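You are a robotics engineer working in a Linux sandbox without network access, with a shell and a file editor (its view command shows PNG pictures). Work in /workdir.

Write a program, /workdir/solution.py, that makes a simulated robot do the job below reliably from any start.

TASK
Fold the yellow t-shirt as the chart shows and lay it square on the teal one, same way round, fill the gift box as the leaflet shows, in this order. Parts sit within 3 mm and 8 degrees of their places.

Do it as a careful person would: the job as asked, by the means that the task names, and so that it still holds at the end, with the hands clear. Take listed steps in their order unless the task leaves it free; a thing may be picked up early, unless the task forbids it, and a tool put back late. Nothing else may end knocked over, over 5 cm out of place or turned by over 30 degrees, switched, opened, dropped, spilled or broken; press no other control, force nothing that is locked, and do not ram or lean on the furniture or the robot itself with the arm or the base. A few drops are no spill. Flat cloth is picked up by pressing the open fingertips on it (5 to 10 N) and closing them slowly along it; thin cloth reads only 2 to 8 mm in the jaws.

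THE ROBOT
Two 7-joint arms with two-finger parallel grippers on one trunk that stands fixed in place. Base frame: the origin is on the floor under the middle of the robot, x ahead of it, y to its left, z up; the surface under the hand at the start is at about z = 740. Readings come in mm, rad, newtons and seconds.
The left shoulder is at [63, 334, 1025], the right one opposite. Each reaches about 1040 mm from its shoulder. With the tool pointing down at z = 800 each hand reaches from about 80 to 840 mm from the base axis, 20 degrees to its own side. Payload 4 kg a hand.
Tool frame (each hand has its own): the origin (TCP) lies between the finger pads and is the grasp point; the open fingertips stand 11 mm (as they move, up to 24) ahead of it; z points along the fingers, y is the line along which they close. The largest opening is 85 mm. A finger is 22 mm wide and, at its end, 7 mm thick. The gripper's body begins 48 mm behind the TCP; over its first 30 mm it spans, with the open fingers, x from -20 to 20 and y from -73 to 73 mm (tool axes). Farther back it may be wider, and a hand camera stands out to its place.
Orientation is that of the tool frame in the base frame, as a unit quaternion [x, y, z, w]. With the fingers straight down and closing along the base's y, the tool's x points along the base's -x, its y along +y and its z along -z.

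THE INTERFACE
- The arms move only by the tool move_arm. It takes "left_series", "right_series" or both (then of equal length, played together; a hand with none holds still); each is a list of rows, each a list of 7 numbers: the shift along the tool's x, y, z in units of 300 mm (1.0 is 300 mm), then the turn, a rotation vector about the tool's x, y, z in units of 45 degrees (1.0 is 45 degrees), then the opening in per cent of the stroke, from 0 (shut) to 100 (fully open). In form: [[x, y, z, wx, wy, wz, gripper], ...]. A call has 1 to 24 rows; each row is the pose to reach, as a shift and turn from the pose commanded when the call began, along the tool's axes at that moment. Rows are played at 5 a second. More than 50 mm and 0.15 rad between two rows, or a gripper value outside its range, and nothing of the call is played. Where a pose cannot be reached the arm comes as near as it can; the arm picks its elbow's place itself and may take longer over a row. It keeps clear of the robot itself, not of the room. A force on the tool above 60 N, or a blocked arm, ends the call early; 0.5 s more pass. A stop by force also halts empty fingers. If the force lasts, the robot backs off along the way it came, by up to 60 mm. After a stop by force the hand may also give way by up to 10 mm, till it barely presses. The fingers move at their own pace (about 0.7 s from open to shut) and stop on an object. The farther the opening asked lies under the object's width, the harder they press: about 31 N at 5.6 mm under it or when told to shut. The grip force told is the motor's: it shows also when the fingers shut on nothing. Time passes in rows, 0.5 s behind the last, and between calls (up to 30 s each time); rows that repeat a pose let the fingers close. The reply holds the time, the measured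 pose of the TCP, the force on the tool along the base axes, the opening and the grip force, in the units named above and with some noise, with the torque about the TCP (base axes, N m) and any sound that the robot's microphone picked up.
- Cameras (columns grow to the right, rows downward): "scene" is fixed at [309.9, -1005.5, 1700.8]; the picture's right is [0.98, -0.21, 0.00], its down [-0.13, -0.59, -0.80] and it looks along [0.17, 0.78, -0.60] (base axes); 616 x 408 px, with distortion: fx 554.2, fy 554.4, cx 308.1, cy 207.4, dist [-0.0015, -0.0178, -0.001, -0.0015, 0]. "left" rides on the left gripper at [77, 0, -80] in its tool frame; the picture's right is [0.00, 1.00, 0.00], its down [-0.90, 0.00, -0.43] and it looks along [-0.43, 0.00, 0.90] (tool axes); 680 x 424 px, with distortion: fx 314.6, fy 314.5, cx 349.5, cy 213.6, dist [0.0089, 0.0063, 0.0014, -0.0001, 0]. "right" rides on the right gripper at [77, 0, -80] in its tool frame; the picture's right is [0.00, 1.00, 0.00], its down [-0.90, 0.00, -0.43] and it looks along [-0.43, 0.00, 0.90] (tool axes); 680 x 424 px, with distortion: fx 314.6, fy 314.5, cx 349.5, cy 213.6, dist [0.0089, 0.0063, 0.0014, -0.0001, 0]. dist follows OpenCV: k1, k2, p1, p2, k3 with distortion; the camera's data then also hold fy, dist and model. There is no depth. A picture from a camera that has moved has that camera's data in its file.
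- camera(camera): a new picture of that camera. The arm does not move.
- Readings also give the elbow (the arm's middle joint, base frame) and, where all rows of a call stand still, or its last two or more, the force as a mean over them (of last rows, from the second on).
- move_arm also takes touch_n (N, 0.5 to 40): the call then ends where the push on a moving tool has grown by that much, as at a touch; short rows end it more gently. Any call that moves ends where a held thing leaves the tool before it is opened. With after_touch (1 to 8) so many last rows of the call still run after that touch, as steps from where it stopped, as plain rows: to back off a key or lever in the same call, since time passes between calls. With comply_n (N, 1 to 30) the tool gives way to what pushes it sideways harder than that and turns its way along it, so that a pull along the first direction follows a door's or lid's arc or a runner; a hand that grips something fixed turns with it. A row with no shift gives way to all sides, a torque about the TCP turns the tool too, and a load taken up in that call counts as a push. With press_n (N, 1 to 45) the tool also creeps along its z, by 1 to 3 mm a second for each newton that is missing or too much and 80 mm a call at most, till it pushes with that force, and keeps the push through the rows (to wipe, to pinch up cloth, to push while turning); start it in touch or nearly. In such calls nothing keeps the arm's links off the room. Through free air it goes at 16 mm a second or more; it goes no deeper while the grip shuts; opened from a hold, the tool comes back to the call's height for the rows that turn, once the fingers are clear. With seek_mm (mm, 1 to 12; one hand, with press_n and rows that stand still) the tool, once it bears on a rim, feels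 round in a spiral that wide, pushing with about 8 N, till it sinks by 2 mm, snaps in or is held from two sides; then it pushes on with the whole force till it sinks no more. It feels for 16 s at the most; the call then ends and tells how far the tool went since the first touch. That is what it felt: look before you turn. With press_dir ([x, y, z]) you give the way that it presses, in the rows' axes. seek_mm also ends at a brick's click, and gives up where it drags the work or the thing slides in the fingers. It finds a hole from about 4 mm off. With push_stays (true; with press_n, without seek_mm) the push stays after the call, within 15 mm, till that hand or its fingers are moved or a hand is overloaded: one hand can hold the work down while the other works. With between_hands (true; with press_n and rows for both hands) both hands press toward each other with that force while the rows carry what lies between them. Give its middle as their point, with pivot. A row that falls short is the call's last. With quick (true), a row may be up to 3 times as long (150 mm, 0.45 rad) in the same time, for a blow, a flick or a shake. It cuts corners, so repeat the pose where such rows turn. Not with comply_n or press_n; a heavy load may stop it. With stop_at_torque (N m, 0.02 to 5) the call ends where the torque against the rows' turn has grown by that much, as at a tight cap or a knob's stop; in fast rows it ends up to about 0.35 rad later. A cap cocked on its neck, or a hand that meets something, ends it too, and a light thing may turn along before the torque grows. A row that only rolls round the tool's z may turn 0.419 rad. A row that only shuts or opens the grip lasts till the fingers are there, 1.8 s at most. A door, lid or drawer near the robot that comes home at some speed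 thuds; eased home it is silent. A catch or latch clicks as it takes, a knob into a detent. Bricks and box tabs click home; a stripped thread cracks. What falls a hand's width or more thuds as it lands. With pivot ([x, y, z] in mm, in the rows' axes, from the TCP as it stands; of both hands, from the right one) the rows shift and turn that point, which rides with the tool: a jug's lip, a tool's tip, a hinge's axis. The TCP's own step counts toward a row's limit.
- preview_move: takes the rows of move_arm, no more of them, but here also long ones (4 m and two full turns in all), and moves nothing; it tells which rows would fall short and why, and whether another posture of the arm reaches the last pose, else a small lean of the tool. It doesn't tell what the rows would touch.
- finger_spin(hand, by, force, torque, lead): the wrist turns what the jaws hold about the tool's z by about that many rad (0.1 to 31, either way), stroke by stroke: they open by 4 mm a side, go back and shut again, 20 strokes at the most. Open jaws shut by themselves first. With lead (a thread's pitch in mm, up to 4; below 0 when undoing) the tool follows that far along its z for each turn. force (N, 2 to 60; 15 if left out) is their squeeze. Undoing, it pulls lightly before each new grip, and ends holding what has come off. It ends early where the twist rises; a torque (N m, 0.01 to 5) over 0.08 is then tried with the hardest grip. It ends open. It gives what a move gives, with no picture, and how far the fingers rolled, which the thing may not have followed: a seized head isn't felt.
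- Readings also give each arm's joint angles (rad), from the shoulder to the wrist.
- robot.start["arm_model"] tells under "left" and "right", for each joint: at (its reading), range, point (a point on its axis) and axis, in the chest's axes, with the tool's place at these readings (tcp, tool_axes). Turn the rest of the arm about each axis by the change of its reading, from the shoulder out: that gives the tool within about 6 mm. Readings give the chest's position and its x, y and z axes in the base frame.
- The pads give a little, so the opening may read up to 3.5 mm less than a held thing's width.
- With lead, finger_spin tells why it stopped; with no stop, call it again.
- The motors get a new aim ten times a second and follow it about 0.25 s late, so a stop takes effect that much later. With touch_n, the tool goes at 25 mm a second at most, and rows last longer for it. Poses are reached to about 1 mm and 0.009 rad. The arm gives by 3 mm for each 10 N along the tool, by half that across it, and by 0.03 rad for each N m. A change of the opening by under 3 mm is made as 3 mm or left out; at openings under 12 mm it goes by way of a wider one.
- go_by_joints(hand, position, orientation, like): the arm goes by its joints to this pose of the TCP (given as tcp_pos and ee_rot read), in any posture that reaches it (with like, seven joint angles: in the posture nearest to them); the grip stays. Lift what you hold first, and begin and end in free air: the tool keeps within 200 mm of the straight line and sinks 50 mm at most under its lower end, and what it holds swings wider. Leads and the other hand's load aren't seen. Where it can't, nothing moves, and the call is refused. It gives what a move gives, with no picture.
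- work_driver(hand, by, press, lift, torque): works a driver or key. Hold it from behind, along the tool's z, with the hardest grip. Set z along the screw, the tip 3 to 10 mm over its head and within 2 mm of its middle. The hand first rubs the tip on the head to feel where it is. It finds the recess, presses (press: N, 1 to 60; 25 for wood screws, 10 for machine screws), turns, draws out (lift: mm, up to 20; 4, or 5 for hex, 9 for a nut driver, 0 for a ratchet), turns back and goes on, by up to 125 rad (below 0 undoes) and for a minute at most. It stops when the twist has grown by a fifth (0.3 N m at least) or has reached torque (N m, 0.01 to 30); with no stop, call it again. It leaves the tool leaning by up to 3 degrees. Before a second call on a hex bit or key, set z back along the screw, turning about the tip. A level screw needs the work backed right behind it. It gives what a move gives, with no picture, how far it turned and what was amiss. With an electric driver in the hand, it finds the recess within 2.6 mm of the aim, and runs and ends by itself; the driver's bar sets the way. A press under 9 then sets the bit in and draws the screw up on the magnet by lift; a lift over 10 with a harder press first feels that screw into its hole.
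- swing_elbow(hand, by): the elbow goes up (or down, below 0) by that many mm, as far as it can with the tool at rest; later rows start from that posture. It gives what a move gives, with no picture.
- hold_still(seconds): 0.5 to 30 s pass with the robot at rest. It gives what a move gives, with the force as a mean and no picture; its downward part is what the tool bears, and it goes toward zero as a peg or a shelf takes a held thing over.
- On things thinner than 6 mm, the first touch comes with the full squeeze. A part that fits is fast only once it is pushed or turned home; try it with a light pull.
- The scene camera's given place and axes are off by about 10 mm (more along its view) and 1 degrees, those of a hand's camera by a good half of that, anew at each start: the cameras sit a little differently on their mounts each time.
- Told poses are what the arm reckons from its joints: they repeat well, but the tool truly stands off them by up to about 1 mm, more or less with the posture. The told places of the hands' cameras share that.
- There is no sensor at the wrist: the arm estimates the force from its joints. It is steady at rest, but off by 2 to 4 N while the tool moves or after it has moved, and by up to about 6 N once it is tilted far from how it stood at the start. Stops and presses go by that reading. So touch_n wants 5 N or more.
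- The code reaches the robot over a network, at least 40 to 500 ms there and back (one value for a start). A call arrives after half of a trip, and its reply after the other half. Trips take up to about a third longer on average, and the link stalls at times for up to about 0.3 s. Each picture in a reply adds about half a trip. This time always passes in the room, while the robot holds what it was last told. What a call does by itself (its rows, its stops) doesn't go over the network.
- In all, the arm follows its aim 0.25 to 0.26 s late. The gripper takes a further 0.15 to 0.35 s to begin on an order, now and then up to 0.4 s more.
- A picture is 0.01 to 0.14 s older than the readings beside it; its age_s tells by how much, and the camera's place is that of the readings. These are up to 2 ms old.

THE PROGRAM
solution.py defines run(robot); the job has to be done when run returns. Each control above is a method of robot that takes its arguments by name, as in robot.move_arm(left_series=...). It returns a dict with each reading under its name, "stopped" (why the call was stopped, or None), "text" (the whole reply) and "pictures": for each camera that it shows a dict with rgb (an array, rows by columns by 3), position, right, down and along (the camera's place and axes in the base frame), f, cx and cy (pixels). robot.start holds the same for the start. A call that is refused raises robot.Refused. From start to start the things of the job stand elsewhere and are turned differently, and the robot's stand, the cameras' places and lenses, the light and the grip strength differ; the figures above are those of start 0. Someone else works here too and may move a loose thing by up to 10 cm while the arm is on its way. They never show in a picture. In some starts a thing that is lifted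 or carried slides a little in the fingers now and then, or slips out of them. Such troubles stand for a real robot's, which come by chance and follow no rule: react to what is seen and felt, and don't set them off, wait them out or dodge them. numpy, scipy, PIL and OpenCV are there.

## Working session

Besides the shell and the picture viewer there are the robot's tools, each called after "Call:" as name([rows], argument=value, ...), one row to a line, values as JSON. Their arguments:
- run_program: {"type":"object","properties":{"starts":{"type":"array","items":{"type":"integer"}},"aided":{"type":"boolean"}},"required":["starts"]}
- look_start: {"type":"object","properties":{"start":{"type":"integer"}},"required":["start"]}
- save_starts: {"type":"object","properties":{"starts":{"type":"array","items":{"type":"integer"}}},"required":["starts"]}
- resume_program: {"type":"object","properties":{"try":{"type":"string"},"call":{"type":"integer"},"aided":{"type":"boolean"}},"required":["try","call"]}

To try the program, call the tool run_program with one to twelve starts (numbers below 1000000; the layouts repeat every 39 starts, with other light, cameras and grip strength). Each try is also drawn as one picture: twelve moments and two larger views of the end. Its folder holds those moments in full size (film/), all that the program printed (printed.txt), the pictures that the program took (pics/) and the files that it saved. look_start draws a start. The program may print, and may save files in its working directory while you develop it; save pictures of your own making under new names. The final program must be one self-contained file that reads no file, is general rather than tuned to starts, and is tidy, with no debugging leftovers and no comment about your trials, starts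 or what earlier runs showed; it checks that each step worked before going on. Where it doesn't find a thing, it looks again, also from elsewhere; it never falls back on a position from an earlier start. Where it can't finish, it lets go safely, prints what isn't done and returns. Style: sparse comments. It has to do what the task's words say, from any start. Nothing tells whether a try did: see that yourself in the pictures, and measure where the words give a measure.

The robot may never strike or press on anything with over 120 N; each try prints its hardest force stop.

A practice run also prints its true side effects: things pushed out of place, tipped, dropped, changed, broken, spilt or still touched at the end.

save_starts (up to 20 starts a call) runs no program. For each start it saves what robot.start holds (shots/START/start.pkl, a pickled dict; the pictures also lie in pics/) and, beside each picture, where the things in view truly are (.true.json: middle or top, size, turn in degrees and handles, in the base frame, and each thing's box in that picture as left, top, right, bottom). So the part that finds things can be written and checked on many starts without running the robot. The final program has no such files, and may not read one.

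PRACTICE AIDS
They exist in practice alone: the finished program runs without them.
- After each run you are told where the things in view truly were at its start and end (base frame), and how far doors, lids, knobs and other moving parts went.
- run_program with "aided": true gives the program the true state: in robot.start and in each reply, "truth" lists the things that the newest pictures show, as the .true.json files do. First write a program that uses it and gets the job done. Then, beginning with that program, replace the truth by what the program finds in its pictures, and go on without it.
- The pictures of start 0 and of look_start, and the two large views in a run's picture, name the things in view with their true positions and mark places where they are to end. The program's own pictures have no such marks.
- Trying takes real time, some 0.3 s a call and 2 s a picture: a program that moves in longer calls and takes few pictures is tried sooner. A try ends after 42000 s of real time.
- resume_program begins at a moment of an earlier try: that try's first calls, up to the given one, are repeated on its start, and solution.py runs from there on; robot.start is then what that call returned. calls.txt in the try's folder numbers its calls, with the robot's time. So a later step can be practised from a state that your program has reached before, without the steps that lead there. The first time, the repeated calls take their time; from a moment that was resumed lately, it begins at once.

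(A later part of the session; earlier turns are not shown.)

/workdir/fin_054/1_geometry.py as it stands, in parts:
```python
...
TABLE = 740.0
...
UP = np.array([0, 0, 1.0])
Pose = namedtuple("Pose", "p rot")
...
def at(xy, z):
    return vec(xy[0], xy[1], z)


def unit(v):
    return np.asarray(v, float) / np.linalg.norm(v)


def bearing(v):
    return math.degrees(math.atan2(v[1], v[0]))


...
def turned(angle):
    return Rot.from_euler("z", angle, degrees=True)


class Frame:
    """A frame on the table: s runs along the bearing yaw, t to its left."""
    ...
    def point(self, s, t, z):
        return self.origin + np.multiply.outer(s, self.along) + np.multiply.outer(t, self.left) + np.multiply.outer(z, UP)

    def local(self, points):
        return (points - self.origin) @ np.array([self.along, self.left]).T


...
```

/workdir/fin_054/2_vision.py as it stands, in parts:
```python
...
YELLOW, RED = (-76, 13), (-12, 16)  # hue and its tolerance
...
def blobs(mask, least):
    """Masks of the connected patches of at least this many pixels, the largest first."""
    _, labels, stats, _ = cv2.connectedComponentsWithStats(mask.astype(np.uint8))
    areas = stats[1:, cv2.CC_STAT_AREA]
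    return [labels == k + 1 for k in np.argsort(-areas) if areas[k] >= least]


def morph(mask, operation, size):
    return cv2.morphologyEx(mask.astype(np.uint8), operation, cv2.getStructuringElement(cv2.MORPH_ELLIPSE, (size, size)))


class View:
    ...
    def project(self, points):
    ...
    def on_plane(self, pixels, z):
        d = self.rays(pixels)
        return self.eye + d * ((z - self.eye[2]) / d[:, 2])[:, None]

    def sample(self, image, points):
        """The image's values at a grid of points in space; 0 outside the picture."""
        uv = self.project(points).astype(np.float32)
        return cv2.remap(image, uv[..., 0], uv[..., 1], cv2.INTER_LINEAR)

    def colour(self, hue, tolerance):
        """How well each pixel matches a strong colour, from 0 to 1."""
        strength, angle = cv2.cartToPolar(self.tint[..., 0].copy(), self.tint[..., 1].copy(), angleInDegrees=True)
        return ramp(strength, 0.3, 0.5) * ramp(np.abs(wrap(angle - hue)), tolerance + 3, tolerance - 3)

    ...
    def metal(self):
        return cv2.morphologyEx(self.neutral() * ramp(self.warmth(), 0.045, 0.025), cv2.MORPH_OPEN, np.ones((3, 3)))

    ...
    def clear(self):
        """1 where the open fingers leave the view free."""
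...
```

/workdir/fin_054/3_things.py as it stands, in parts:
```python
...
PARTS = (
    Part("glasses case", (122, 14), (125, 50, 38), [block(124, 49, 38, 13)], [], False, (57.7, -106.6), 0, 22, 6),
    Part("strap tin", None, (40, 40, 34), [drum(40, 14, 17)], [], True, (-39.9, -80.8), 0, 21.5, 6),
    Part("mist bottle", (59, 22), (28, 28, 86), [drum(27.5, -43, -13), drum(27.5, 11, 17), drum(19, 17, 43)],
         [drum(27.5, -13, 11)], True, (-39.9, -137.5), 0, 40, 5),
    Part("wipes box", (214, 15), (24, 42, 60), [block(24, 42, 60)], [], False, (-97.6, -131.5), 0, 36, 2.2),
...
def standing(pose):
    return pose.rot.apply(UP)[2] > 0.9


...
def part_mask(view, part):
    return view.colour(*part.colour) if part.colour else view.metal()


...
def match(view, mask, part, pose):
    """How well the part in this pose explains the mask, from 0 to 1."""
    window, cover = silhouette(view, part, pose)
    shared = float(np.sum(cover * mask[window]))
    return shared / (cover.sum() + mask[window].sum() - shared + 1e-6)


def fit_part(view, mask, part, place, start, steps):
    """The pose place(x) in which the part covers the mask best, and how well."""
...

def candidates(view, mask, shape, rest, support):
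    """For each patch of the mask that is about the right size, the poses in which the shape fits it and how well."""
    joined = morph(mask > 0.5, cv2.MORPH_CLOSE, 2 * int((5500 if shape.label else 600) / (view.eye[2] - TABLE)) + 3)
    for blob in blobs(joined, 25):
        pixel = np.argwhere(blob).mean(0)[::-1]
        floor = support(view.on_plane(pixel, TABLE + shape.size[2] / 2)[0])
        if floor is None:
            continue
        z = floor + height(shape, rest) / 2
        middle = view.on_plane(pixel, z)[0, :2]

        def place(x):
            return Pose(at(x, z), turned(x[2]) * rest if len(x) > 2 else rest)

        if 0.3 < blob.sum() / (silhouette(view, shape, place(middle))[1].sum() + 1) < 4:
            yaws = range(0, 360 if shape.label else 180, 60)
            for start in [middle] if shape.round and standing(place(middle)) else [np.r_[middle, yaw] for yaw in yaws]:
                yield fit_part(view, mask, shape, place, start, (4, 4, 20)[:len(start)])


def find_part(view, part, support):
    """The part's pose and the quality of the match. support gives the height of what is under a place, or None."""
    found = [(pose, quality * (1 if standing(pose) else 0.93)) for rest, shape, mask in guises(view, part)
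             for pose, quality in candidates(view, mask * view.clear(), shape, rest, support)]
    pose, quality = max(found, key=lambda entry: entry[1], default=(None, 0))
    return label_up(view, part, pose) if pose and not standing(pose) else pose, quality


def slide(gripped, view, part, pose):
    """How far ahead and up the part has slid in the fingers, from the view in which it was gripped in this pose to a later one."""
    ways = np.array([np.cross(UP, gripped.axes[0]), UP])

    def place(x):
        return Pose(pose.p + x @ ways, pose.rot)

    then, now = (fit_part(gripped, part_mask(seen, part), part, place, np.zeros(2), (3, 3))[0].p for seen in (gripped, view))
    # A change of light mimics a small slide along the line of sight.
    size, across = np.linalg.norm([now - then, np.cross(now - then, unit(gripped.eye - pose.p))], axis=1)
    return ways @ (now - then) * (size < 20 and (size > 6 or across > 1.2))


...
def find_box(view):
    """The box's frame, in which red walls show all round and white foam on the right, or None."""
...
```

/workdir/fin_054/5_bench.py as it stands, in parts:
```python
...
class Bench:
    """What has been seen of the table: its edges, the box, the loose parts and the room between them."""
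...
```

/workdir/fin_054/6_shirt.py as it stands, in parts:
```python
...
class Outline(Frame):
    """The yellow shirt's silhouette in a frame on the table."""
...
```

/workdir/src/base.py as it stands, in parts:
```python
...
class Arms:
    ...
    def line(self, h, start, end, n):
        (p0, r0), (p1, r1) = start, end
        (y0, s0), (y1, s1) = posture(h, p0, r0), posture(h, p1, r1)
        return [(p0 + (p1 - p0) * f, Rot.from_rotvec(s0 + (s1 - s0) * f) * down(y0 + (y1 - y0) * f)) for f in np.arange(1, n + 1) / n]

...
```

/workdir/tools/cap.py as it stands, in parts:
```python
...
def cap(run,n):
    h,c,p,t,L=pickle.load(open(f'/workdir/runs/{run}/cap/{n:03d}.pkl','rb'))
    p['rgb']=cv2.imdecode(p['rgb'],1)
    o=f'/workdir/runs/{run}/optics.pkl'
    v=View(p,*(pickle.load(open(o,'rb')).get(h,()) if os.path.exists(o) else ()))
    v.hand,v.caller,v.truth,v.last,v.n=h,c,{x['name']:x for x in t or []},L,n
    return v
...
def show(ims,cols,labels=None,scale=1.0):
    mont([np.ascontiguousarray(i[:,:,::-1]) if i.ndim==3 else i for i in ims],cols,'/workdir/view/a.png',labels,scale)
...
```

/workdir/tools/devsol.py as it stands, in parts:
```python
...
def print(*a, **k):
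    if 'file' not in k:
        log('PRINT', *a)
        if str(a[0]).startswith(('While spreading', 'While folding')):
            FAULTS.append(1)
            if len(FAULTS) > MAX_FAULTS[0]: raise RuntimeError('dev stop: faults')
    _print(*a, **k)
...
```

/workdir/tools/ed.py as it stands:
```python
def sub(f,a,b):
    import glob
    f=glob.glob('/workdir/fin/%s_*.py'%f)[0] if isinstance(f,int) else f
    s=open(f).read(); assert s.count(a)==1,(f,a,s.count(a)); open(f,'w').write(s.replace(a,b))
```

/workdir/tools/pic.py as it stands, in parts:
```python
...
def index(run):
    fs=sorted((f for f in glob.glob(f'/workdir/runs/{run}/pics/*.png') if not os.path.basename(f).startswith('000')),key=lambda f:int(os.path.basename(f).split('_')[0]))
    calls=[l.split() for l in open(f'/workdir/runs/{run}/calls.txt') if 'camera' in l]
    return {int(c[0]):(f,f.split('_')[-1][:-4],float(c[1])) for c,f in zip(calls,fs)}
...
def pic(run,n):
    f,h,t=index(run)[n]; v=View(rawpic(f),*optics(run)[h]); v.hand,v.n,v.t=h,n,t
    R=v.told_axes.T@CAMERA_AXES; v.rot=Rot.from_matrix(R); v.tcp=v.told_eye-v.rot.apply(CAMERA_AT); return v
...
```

View /workdir/view/a.png

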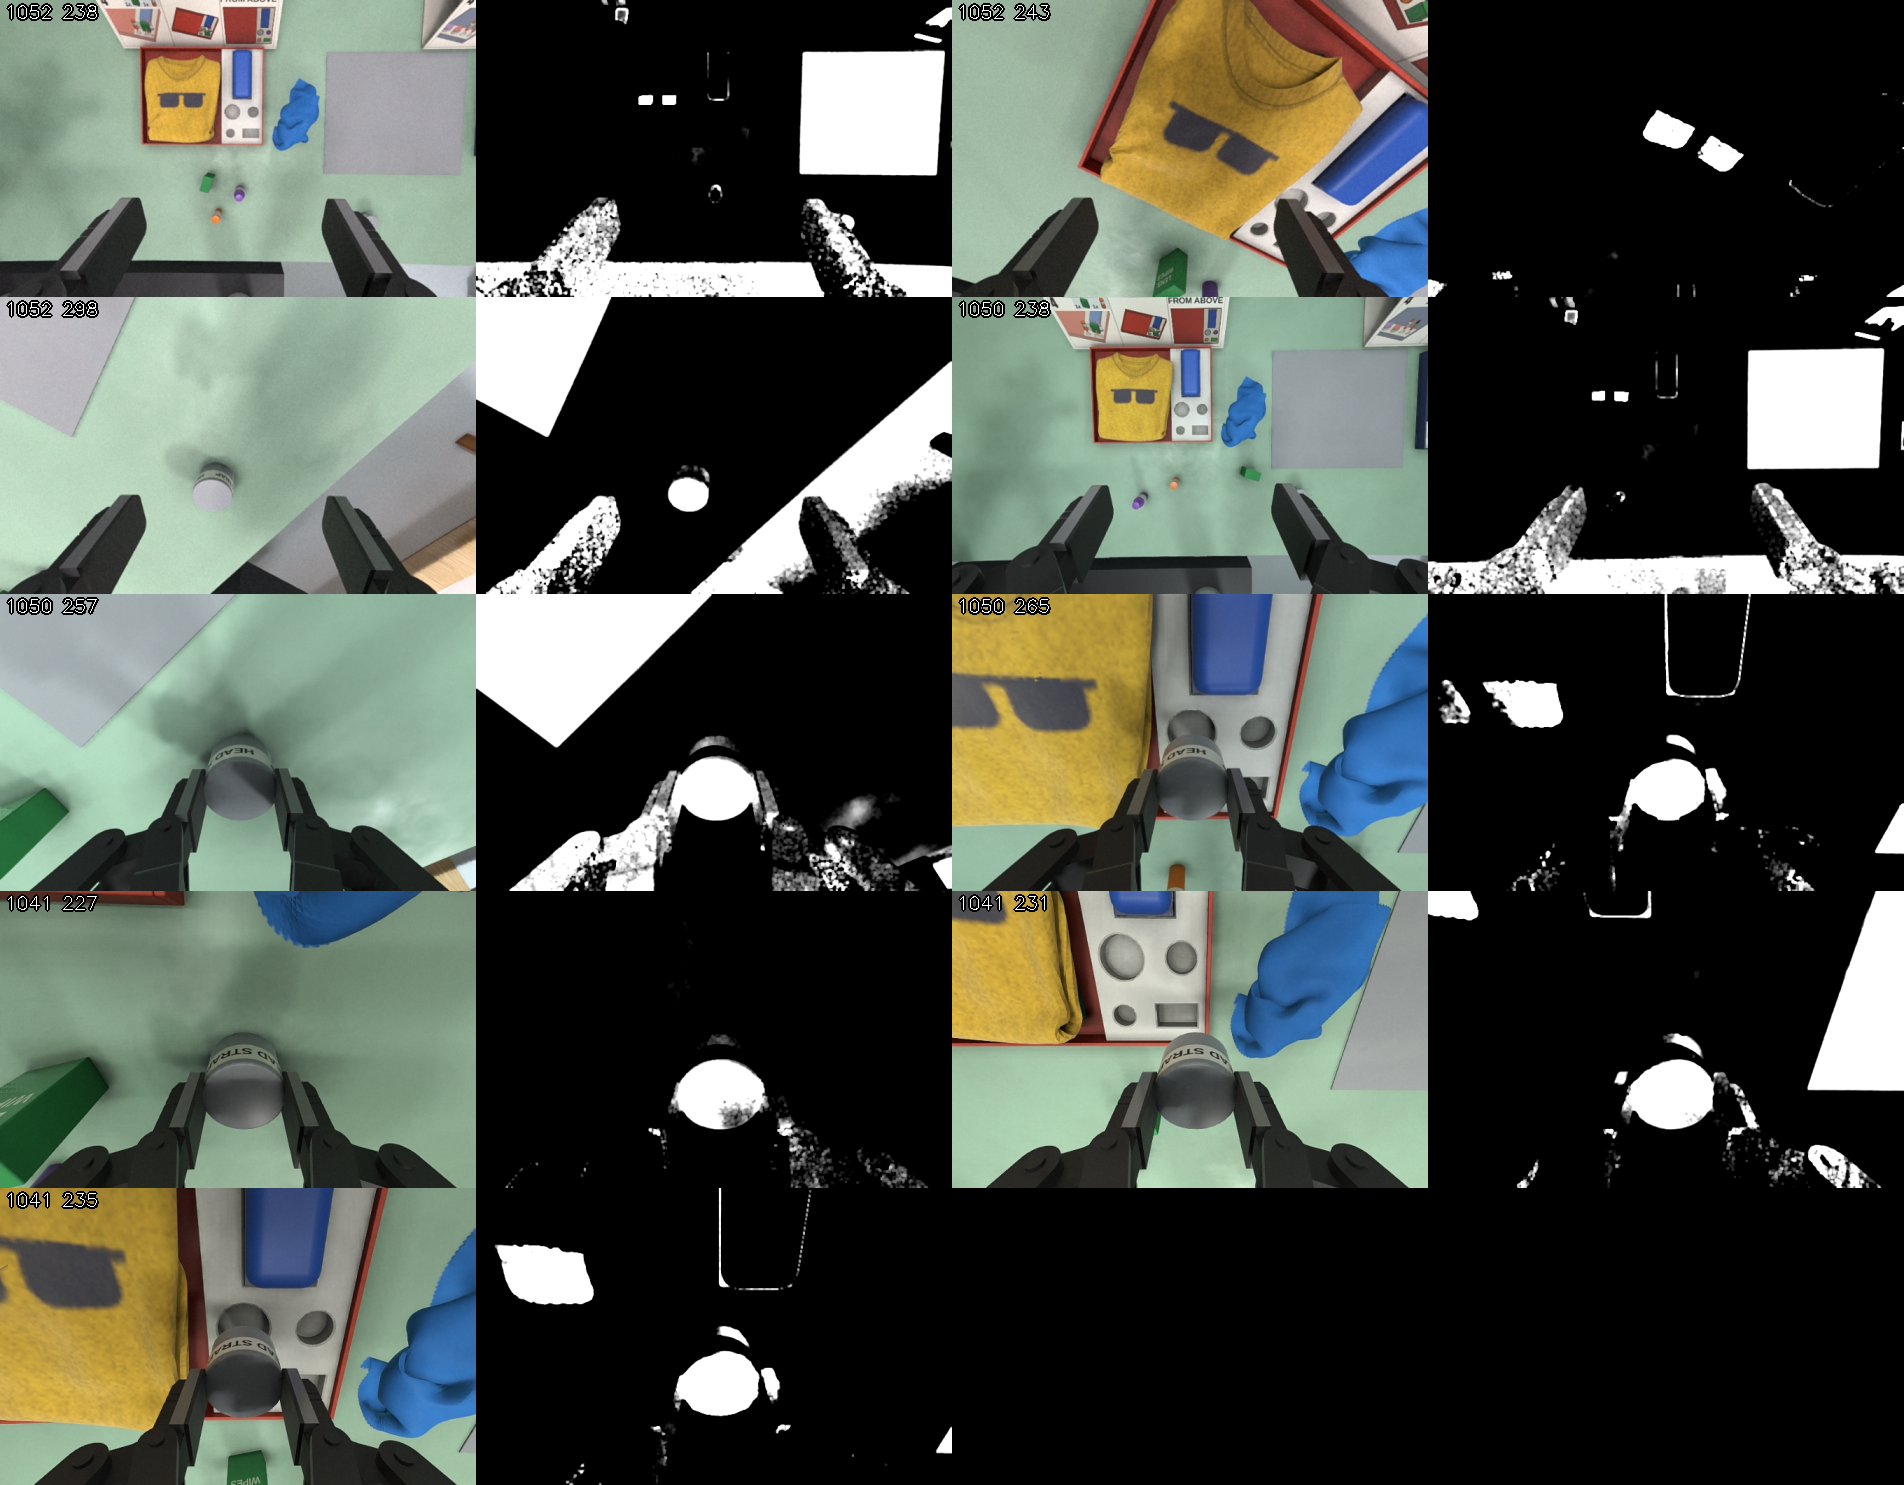

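```bash
cd /workdir && cat > tools/t33.py <<'E'
exec(open('/workdir/tools/pic.py').read().split("\nif __name")[0])
def raw_slide(gripped, view, part, pose, band):
    ways = np.array([np.cross(UP, gripped.axes[0]), UP])
    def place(x): return Pose(pose.p + x @ ways, pose.rot)
    u=gripped.project(pose.p)[0]
    inner=np.abs(np.arange(680)-u)<band
    then, now = (fit_part(gripped, np.where(inner,part_mask(seen, part),0.3), part, place, np.zeros(2), (3, 3))[0].p for seen in (gripped, view))
    return np.r_[ways@(now-then),np.linalg.norm(np.cross(now - then, unit(gripped.eye - pose.p)))]
cases=[]
for r,g,a,v,k,p,q,t in pickle.load(open('/workdir/data/slides.pkl','rb')):
    if k==1: cases.append((r,cap(r,g),cap(r,v),PARTS[k],Pose(p,Rot.from_quat(q)),t))
for run in sorted(glob.glob('/workdir/runs/054*')):
    run=os.path.basename(run); I=index(run); ns=list(I)
    for i,n in enumerate(ns):
        if i>4 and ns[i-1]==n-1 and I[n][1]==I[n-1][1]=='right':
            g,v=pic(run,ns[i-3]),pic(run,n)
            def pose(part): return Pose(at(g.tcp,TABLE+part.size[2]/2),turned(bearing(np.cross(UP,g.axes[0]))))
            part=max(PARTS,key=lambda part: match(g,part_mask(g,part),part,pose(part)))
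            cases.append((run,g,v,part,pose(part),None))
for r,g,v,part,pose,t in sorted(cases,key=lambda c:c[3].name):
    print(r,v.n,part.name[:6],t,*[raw_slide(g,v,part,pose,b) for b in ((999,35,22) if not part.colour else (999,))])
E
python3 tools/t33.py
cat > tools/t34.py <<'E'
exec(open('/workdir/tools/pic.py').read().split("\nif __name")[0])
for run in sorted(glob.glob('/workdir/runs/054*')+glob.glob('/workdir/runs/046*')):
    run=os.path.basename(run); I=index(run); P={n:json.load(open(f[:-4]+'.json'))['position'] for n,(f,h,t) in I.items()}
    ns=[n for n in I if P[n][2]>1372 and I[n][1]=='right']
    out=[]
    for n in ns[-5:]:
        v=pic(run,n); b=find_box(v)
        if not b: continue
        y=np.median(v.grey[v.colour(*YELLOW)>0.5])
        for blob in blobs(v.metal()*v.clear()>0.5,100):
            s,t=b.local(v.on_plane(np.argwhere(blob).mean(0)[::-1],775)[0])
            if blob.sum()<600 and -400<s<130 and -600<t<200: out.append(('P' if abs(s)<130 and -35<t<160 else 't')+'%.2f'%(np.median(v.grey[blob])/y))
    print(run,*sorted(out))
E
python3 tools/t34.py
```

```text
054_start1039 189 glasse None [-0.5 -0.1  0.4]
054_start1040 1095 glasse None [-1.  -0.9  0.2]
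054_start1041 208 glasse None [-0.3 -0.5  0. ]
054_start1044 329 glasse None [-0.3 -0.2  0.1]
054_start1045 235 glasse None [-0.6 -0.4  0.3]
054_start1046 230 glasse None [-0.6 -0.5  0.2]
054_start1047 193 glasse None [-0.1 -0.1  0. ]
054_start1050 226 glasse None [-0.7 -0.8  0.1]
054_start1051 232 glasse None [-0.7 -7.1  3. ]
054_start1052 227 glasse None [-1.  -0.5  0.4]
054_start1039 241 mist b None [0.3 0.2 0.1]
054_start1040 1147 mist b None [1.  0.1 0.7]
054_start1041 305 mist b None [ 0.2 -0.1  0.2]
054_start1044 381 mist b None [0.5 0.5 0.1]
054_start1045 295 mist b None [0.9 0.9 0.2]
054_start1046 300 mist b None [-0.  -0.2  0.1]
054_start1047 245 mist b None [1.  1.2 0. ]
054_start1050 335 mist b None [1.3 1.  0.4]
054_start1051 285 mist b None [0.2 0.  0.2]
054_start1052 340 mist b None [-0.  -0.3  0.2]
049_start1020 139 strap  [6.2 2.4] [5.2 1.6 3.5] [4.6 0.2 3.7] [ -1.8 -12.1   5.1]
049_start1020 184 strap  [-0.1  0.6] [-2.6 -4.3  0.3] [-2.8 -5.3  0.6] [-4.1 -6.8  0.4]
049_start1022 137 strap  [-1.8  2.4] [-3.2  1.2  3.2] [-2.7  1.8  3.2] [-3.6  0.9  3.4]
049_start1031 173 strap  [6.4 0. ] [ 3.3 -2.9  4.3] [ 2.8 -3.3  4.2] [ 3.  -2.8  4.1]
049_start1031 219 strap  [0.1 0.5] [-0.2 -0.7  0.2] [0.7 0.7 0.2] [0.9 0.9 0.2]
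049_start1035 108 strap  [-6.7  1.4] [-7.6  1.   6.6] [-7.2  1.6  6.7] [-10.1  -0.5   7.7]
049_start1035 139 strap  [ 0.4 -0.4] [0.3 0.  0.2] [0.7 0.5 0.3] [ 0.1 -0.   0.1]
049_start29 151 strap  [7.  0.8] [ 4.7 -0.5  4.1] [5.3 0.2 4.2] [ 4.8 -0.2  4. ]
049_start29 196 strap  [ 0.5 -0.3] [-1.  -1.5  0.1] [-0.3 -0.3  0.1] [-1.7 -1.6  0.5]
049_start46 126 strap  [-5.8  1. ] [-5.4  1.1  4.8] [-1.8  4.5  4.3] [-1.5  4.8  4.2]
049_start46 181 strap  [ 0.1 -0.1] [-0.8 -1.5  0.4] [0.4 0.  0.3] [ 0.2 -0.2  0.3]
049_start62 149 strap  [-0.2  0.1] [0.5 0.1 0.3] [-0.6 -1.   0.1] [-0.3 -0.6  0.1]
049_start88 111 strap  [-3.1  1.7] [-3.4  2.3  4.1] [-1.   4.8  3.6] [-1.4  4.2  3.6]
054_start1039 215 strap  None [1.5 0.7 0.9] [3.2 3.1 1. ] [3.1 3.2 0.8]
054_start1040 1121 strap  None [-0.8 -0.6  0.3] [0.9 1.1 0.1] [0.5 0.8 0. ]
054_start1041 235 strap  None [-1.6 -7.9  3.3] [-1.7 -8.3  3.5] [-2.6 -9.5  3.4]
054_start1041 279 strap  None [-0.4 -0.9  0.2] [0.7 0.3 0.4] [0.3 0.  0.2]
054_start1044 355 strap  None [ 0.6 -0.4  0.7] [2.5 1.9 0.9] [1.7 1.6 0.4]
054_start1045 263 strap  None [-4.3 -4.7  0.8] [-3.8 -3.6  1.1] [-4.8 -4.5  1.3]
054_start1046 273 strap  None [-1.3 -2.2  0.1] [-2.7 -3.9  0.2] [-4.3 -5.6  0.6]
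054_start1047 219 strap  None [-0.6 -0.1  0.4] [-0.4  0.4  0.5] [-0.8 -0.1  0.6]
054_start1050 265 strap  None [-3.8 -5.   0.4] [-2.8 -3.1  0.6] [-3.3 -3.5  0.9]
054_start1050 309 strap  None [ 0.  -1.4  0.8] [ 0.1 -1.9  1.1] [ 0.1 -1.9  1.1]
054_start1051 258 strap  None [-1.9 -9.2  3.7] [-2.3 -9.7  3.6] [ -3.4 -11.1   3.5]
054_start1052 312 strap  None [-2.3 -2.5  0.4] [-0.7 -0.4  0.3] [-1.3 -1.1  0.4]
054_start1039 293 sun st None [2.  3.8 0.4]
054_start1040 1199 sun st None [0.2 0.3 0. ]
054_start1041 357 sun st None [ 0.1 -0.1  0.1]
054_start1044 433 sun st None [-0.3 -0.4  0. ]
054_start1045 349 sun st None [0.5 0.7 0. ]
054_start1046 352 sun st None [ 0.3 -2.2  1.4]
054_start1047 313 sun st None [0.3 0.1 0.2]
054_start1050 388 sun st None [-0.2 -0.5  0.1]
054_start1051 337 sun st None [-0.6 -1.3  0.2]
054_start1052 398 sun st None [-0.4 -0.8  0.1]
054_start1039 267 wipes  None [-0.4 -0.2  0.2]
054_start1040 1173 wipes  None [-0.8 -0.5  0.3]
054_start1041 331 wipes  None [-0.9 -0.9  0.2]
054_start1044 407 wipes  None [-0.9 -0.9  0.2]
054_start1045 323 wipes  None [-0.7 -0.5  0.3]
054_start1046 326 wipes  None [-1.2 -7.2  2.9]
054_start1047 287 wipes  None [-0.6 -0.4  0.2]
054_start1050 361 wipes  None [-0.6 -0.6  0.2]
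054_start1051 311 wipes  None [-0.7 -0.8  0.1]
054_start1052 370 wipes  None [-1.1 -0.8  0.4]
046_start1018 P0.46 P0.47 P0.47 P0.48 P0.48 P0.48 P0.48 P0.48 P0.48 P0.48 t0.61 t0.98 t0.99 t1.05 t1.06 t1.07 t1.14 t1.15
046_start1020 P0.46 P0.47 P0.48 P0.48 P0.49 P0.49 t1.00 t1.10 t1.15 t1.21 t1.21 t1.41
046_start1022 P0.47 P0.48 P0.48 P0.48 P0.48 P0.48 P0.48 P0.49 P0.49 P0.49 t0.97 t0.99 t1.00 t1.00 t1.03 t1.05 t1.07 t1.08 t1.09
046_start1025 P0.46 P0.46 P0.46 P0.47 P0.47 P0.47 P0.48 P0.48 P0.48 P0.48 t1.03 t1.03 t1.09 t1.10 t1.11
046_start1028 P0.48 P0.48 P0.48 P0.49 P0.49 P0.49 P0.49 P0.49 P0.50 P0.50 t0.85 t0.94 t1.05 t1.06 t1.06 t1.06 t1.09
046_start1031 t1.20 t1.38 t1.40 t1.68 t1.78
046_start1032 P0.50 P0.50 P0.50 P0.50 P0.50 P0.50 P0.50 P0.50 P0.51 P0.51 t0.98 t1.02 t1.02 t1.04 t1.07 t1.08 t1.08 t1.15 t1.16 t1.20 t1.20 t1.24
046_start1033 P0.46 P0.47 P0.47 P0.47 P0.47 P0.48 t0.96 t0.97 t1.01 t1.02 t1.06 t1.06 t1.08
046_start1034 P0.45 P0.46 P0.46 P0.46 P0.47 P0.49 P0.49 P0.49 P0.49 P0.49 t0.64 t0.68 t0.69 t1.01 t1.03 t1.06 t1.08 t1.08 t1.09 t1.10
046_start1035 P0.46 P0.48 P0.48 P0.48 P0.48 P0.49 P0.49 P0.49 P0.49 P0.51 t0.62 t1.01 t1.03 t1.06 t1.06 t1.11 t1.12 t1.12 t1.12 t1.15 t1.20 t1.33 t1.37 t1.38
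054_start1039 P0.47 P0.47 P0.47 P0.47 P0.47 P0.47 P0.47 P0.48 P0.48 P0.48 t1.02 t1.10 t1.11 t1.11 t1.11 t1.15 t1.18 t1.19 t1.30 t1.36 t1.36
054_start1040 P0.47 P0.47 P0.47 P0.47 P0.47 P0.48 P0.48 P0.48 P0.48 P0.49 t0.89 t0.93 t0.98 t1.03 t1.04 t1.06 t1.12 t1.12 t1.13 t1.28 t1.32 t1.32
054_start1041 P0.46 P0.46 P0.47 P0.47 P0.47 P0.47 P0.47 P0.47 P0.48 P0.49 t1.09 t1.09 t1.10 t1.11
054_start1044 P0.48 P0.48 P0.48 P0.48 P0.48 P0.48 P0.49 P0.49 P0.49 P0.49 t1.14 t1.14 t1.14 t1.15 t1.15
054_start1045 P0.47 P0.47 P0.47 P0.47 P0.48 P0.48 P0.48 P0.48 P0.48 P0.48 t1.08 t1.08 t1.09
054_start1046 P0.48 P0.48 P0.48 P0.48 P0.48 P0.48 P0.48 P0.48 P0.48 P0.49 t1.02 t1.02 t1.16 t1.17 t1.17 t1.32 t1.32 t1.33
054_start1047 P0.48 P0.48 P0.48 P0.49 P0.49 P0.49 P0.49 P0.49 P0.49 P0.50 t0.94 t1.08 t1.11 t1.15 t1.15 t1.16 t1.17
054_start1050 P0.44 P0.47 P0.47 P0.48 P0.48 P0.48 P0.49 P0.49 P0.49 P0.51 t0.80 t0.92 t1.09 t1.09 t1.10 t1.17
054_start1051 P0.45 P0.45 P0.45 P0.45 P0.46 P0.48 P0.49 P0.49 P0.49 P0.49 t0.71 t0.78 t0.79 t1.01 t1.03 t1.05 t1.05 t1.08 t1.10 t1.18 t1.27
054_start1052 P0.42 P0.45 P0.45 P0.46 P0.46 P0.46 P0.46 P0.46 P0.47 P0.48 t1.06 t1.12 t1.13 t1.14 t1.14
```

```bash
cd /workdir && python3 - <<'E'
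exec(open('/workdir/tools/ed.py').read())
sub(3,'''    # A change of light mimics a small slide along the line of sight.
    size, across = np.linalg.norm([now - then, np.cross(now - then, unit(gripped.eye - pose.p))], axis=1)
    return ways @ (now - then) * (size < 20 and (size > 6 or across > 1.2))''',
'''    # A change of light mimics a slide along the line of sight, so a plumb slide is assumed where one fits.
    seen, sight = ways @ (now - then), ways @ (gripped.eye - pose.p)
    plumb = seen - sight * seen[0] / sight[0]
    return (seen if part.colour and 2.5 < abs(seen[0]) < 15 else plumb) * (2 < abs(plumb[1]) < 15)''')
sub(3,'''def candidates(view, mask, shape, rest, support):''','''def printed(view, blob):
    """Whether a grey patch is the shirt's dark print rather than the tin."""
    cloth = (morph(blob, cv2.MORPH_DILATE, 21) > 0) & (view.colour(*YELLOW) > 0.5)
    return cloth.sum() > 50 and np.median(view.grey[blob]) < 0.65 * np.median(view.grey[cloth])


def candidates(view, mask, shape, rest, support):''')
sub(3,'''        if floor is None:
            continue
        z = floor''','''        if floor is None or not shape.colour and printed(view, blob):
            continue
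        z = floor''')
E
cat > tools/t35.py <<'E'
exec(open('/workdir/tools/pic.py').read().split("\nif __name")[0])
for run,ns,b in (('054_start1052',(237,238,241,243,245,247,250,251,254,262,263,266,284,285,289,298),(670,-230)),('054_start1050',(237,238,241,243,249,250,253),(670,-180))):
    bench=Bench.__new__(Bench); bench.box=Frame(b,0); bench.front=200; bench.end=600
    for n in ns:
        p,q=find_part(pic(run,n),PARTS[1],bench.support); print(run,n,p and (p.p,standing(p)),round(q,2))
E
python3 tools/t35.py; python3 tools/pic.py 054_start1044 4 0 200-315
```

```text
054_start1052 237 (array([ 330.1, -690.6,  757. ]), np.True_) 0.76
054_start1052 238 (array([ 413.6, -330.7,  760. ]), np.False_) 0.33
054_start1052 241 None 0
054_start1052 243 None 0
054_start1052 245 (array([ 538.9, -544.2,  757. ]), np.True_) 0.88
054_start1052 247 None 0
054_start1052 250 (array([ 332.9, -692.2,  757. ]), np.True_) 0.71
054_start1052 251 (array([ 600.9, -359.3,  780.2]), np.True_) 0.56
054_start1052 254 None 0
054_start1052 262 (array([ 400.9, -360.6,  760. ]), np.False_) 0.23
054_start1052 263 (array([196. , 475.4, 760. ]), np.False_) 0.65
054_start1052 266 None 0
054_start1052 284 (array([ 330.6, -690.3,  757. ]), np.True_) 0.78
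054_start1052 285 (array([204.4, 282.4, 757. ]), np.True_) 0.47
054_start1052 289 (array([ 330.2, -690.1,  757. ]), np.True_) 0.95
054_start1052 298 (array([ 311.3, -618.6,  757. ]), np.True_) 0.91
054_start1050 237 (array([ 386.3, -591.9,  757. ]), np.True_) 0.77
054_start1050 238 (array([ 387.3, -142.7,  760. ]), np.False_) 0.39
054_start1050 241 None 0
054_start1050 243 (array([ 703.7, -487.1,  757. ]), np.True_) 0.85
054_start1050 249 (array([ 383.9, -604.2,  760. ]), np.False_) 0.73
054_start1050 250 (array([ 384.9, -591.4,  757. ]), np.True_) 0.85
054_start1050 253 (array([ 385.5, -590.5,  757. ]), np.True_) 0.95
205 l t363 [432, 281, 1269] y0 l18 | 208 l t368 [558, 515, 811] y-50 l0 | 209 r t368 [611, 219, 814] y69 l16 | 221 l t399 [432, 281, 1269] y0 l17 | 223 l t401 [427, 280, 1269] y0 l17 | 226 l t406 [710, 428, 813] y0 l12 | 227 r t407 [379, 499, 811] y59 l52 | 233 l t421 [709, 317, 793] y0 l12 | 234 r t422 [383, 295, 792] y59 l52 | 236 l t423 [709, 289, 794] y0 l12 | 237 r t423 [384, 290, 792] y59 l52 | 243 l t433 [427, 280, 1269] y0 l17 | 246 l t438 [699, 133, 812] y0 l0 | 247 r t438 [377, 98, 811] y0 l0 | 253 l t448 [700, 236, 791] y0 l0 | 254 r t448 [378, 218, 791] y0 l38 | 256 l t450 [700, 261, 792] y0 l0 | 257 r t450 [378, 218, 792] y0 l38 | 262 l t459 [427, 280, 1269] y0 l17 | 265 l t463 [707, 349, 810] y104 l12 | 266 r t464 [710, 212, 811] y29 l28 | 275 l t479 [345, 280, 1053] y0 l14 | 278 l t483 [477, 354, 818] y89 l14 | 279 r t483 [474, 215, 819] y89 l14 | 311 r t542 [570, -25, 1025] y0 l25 | 313 l t546 [521, 132, 1276] y0 l23 | 314 r t546 [521, -196, 1275] y0 l23
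```

```bash
cd /workdir && rm -f view/a.png; cat > tools/t36.py <<'E'
exec(open('/workdir/tools/pic.py').read().split("\nif __name")[0])
ims=[];lab=[]
for run in sys.argv[1:]:
    I=index(run); P={n:json.load(open(f[:-4]+'.json'))['position'] for n,(f,h,t) in I.items()}
    last=[n for n in I if I[n][1]=='left' and 1145<P[n][2]<1155][-1]
    ns=[n for n in I if I[n][1]=='left' and 1365<P[n][2]<1375 and n<last][-3:]+[last]
    body=Outline(pic(run,ns[0]),P[ns[0]],0).body()
    for n in ns:
        v=pic(run,n); S,T=np.mgrid[250:-250:-2.2,260:-260:-2.2] if n!=last else np.mgrid[25:-250:-1.21,143:-143:-1.21]
        im=v.sample(v.rgb,body.point(S,T,748 if n!=last else 754)).copy()[:227,:236]
        cv2.line(im,(118,0),(118,230),(255,0,0),1)
        ims.append(im); lab.append(run[-4:]+' %d'%n)
show(ims,8,lab,1.0)
E
python3 tools/t36.py $(cd runs; ls -d 054*)
```

```text
(no output)
```

View /workdir/view/a.png

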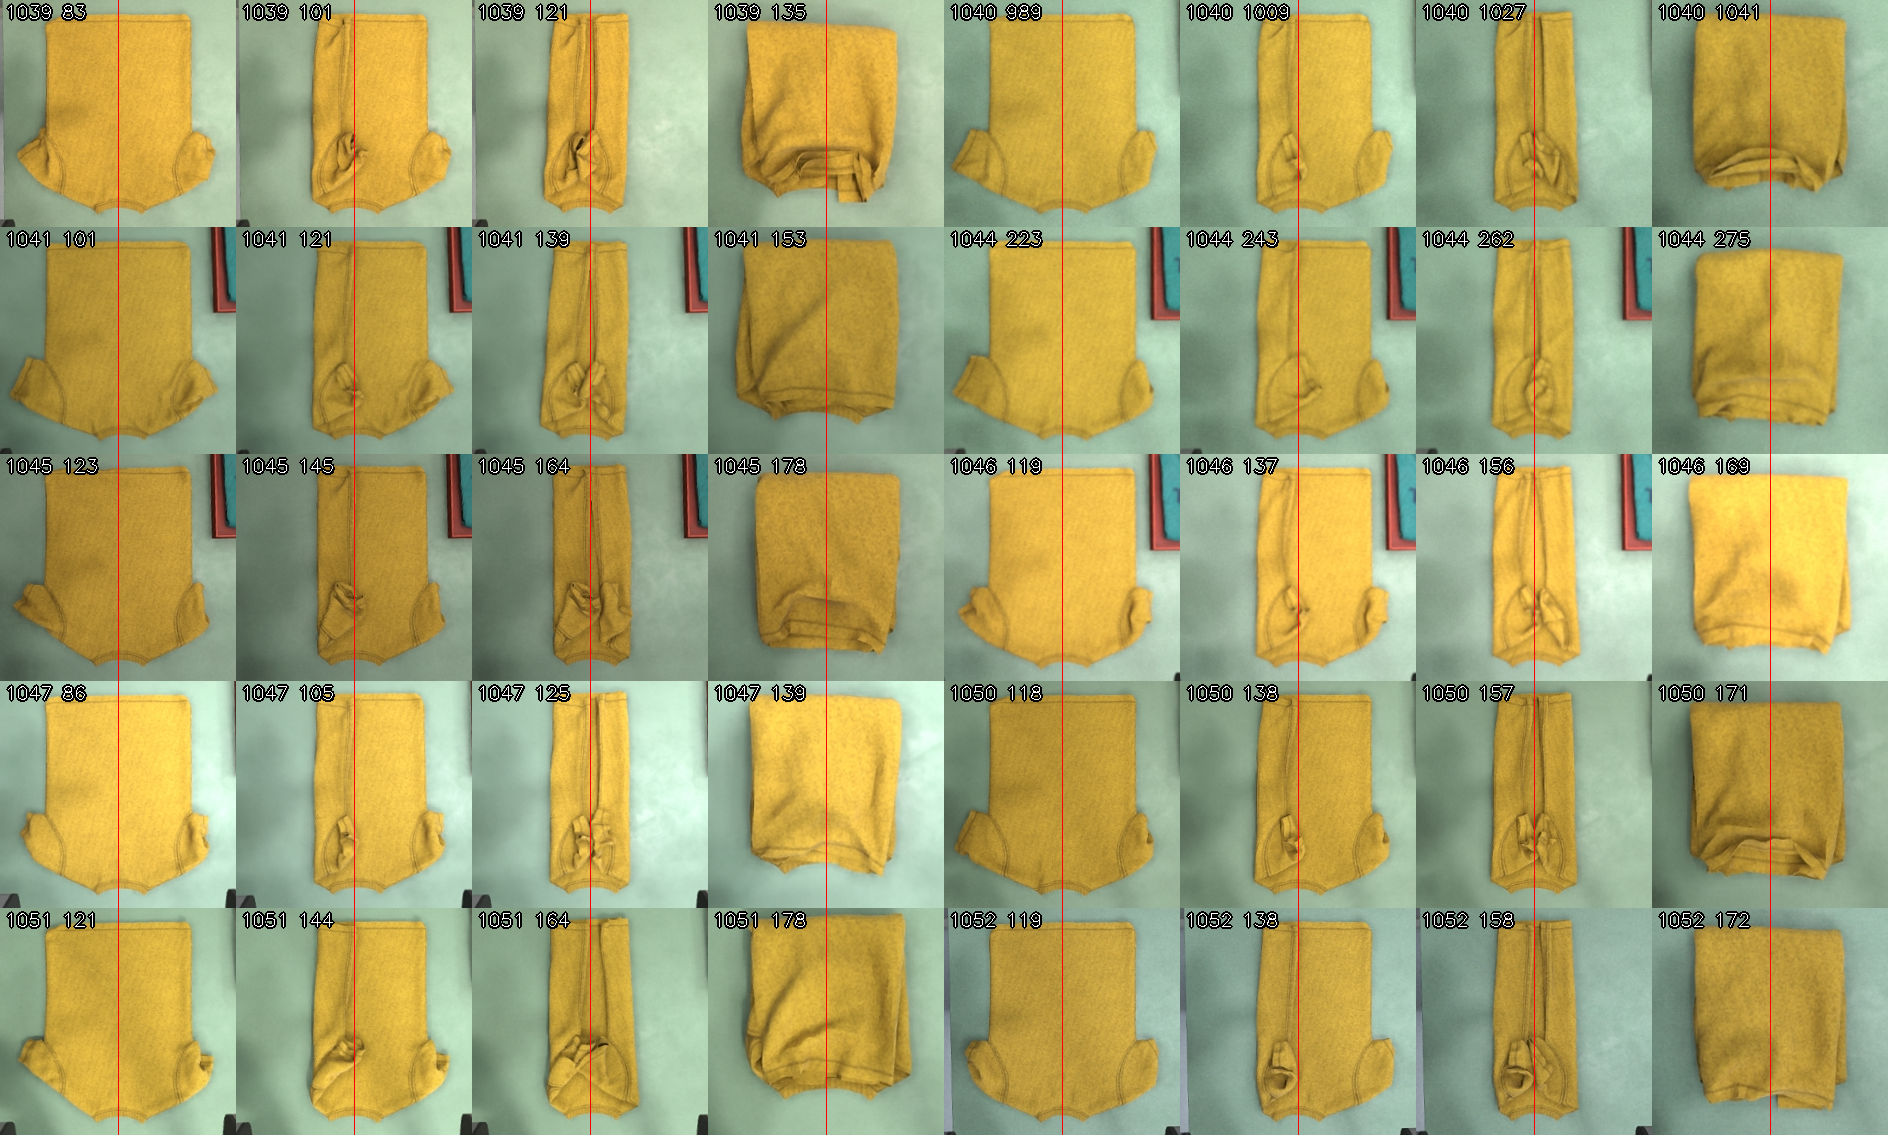

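```bash
cd /workdir && cmp solution.py data/solution_054.py && echo same && wc -l solution.py fin/*.py && diff -r fin fin_054
```

```text
same
  1627 solution.py
   166 fin/1_geometry.py
   142 fin/2_vision.py
   233 fin/3_things.py
   104 fin/4_arms.py
   361 fin/5_bench.py
    92 fin/6_shirt.py
   229 fin/7_unfold.py
   184 fin/8_fold.py
   123 fin/9_run.py
  3261 total
diff -r fin/3_things.py fin_054/3_things.py
104,109d103
< def printed(view, blob):
<     """Whether a grey patch is the shirt's dark print rather than the tin."""
<     cloth = (morph(blob, cv2.MORPH_DILATE, 21) > 0) & (view.colour(*YELLOW) > 0.5)
<     return cloth.sum() > 50 and np.median(view.grey[blob]) < 0.65 * np.median(view.grey[cloth])
< 
< 
116c110
<         if floor is None or not shape.colour and printed(view, blob):
---
>         if floor is None:
146,149c140,142
<     # A change of light mimics a slide along the line of sight, so a plumb slide is assumed where one fits.
<     seen, sight = ways @ (now - then), ways @ (gripped.eye - pose.p)
<     plumb = seen - sight * seen[0] / sight[0]
<     return (seen if part.colour and 2.5 < abs(seen[0]) < 15 else plumb) * (2 < abs(plumb[1]) < 15)
---
>     # A change of light mimics a small slide along the line of sight.
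>     size, across = np.linalg.norm([now - then, np.cross(now - then, unit(gripped.eye - pose.p))], axis=1)
>     return ways @ (now - then) * (size < 20 and (size > 6 or across > 1.2))
```

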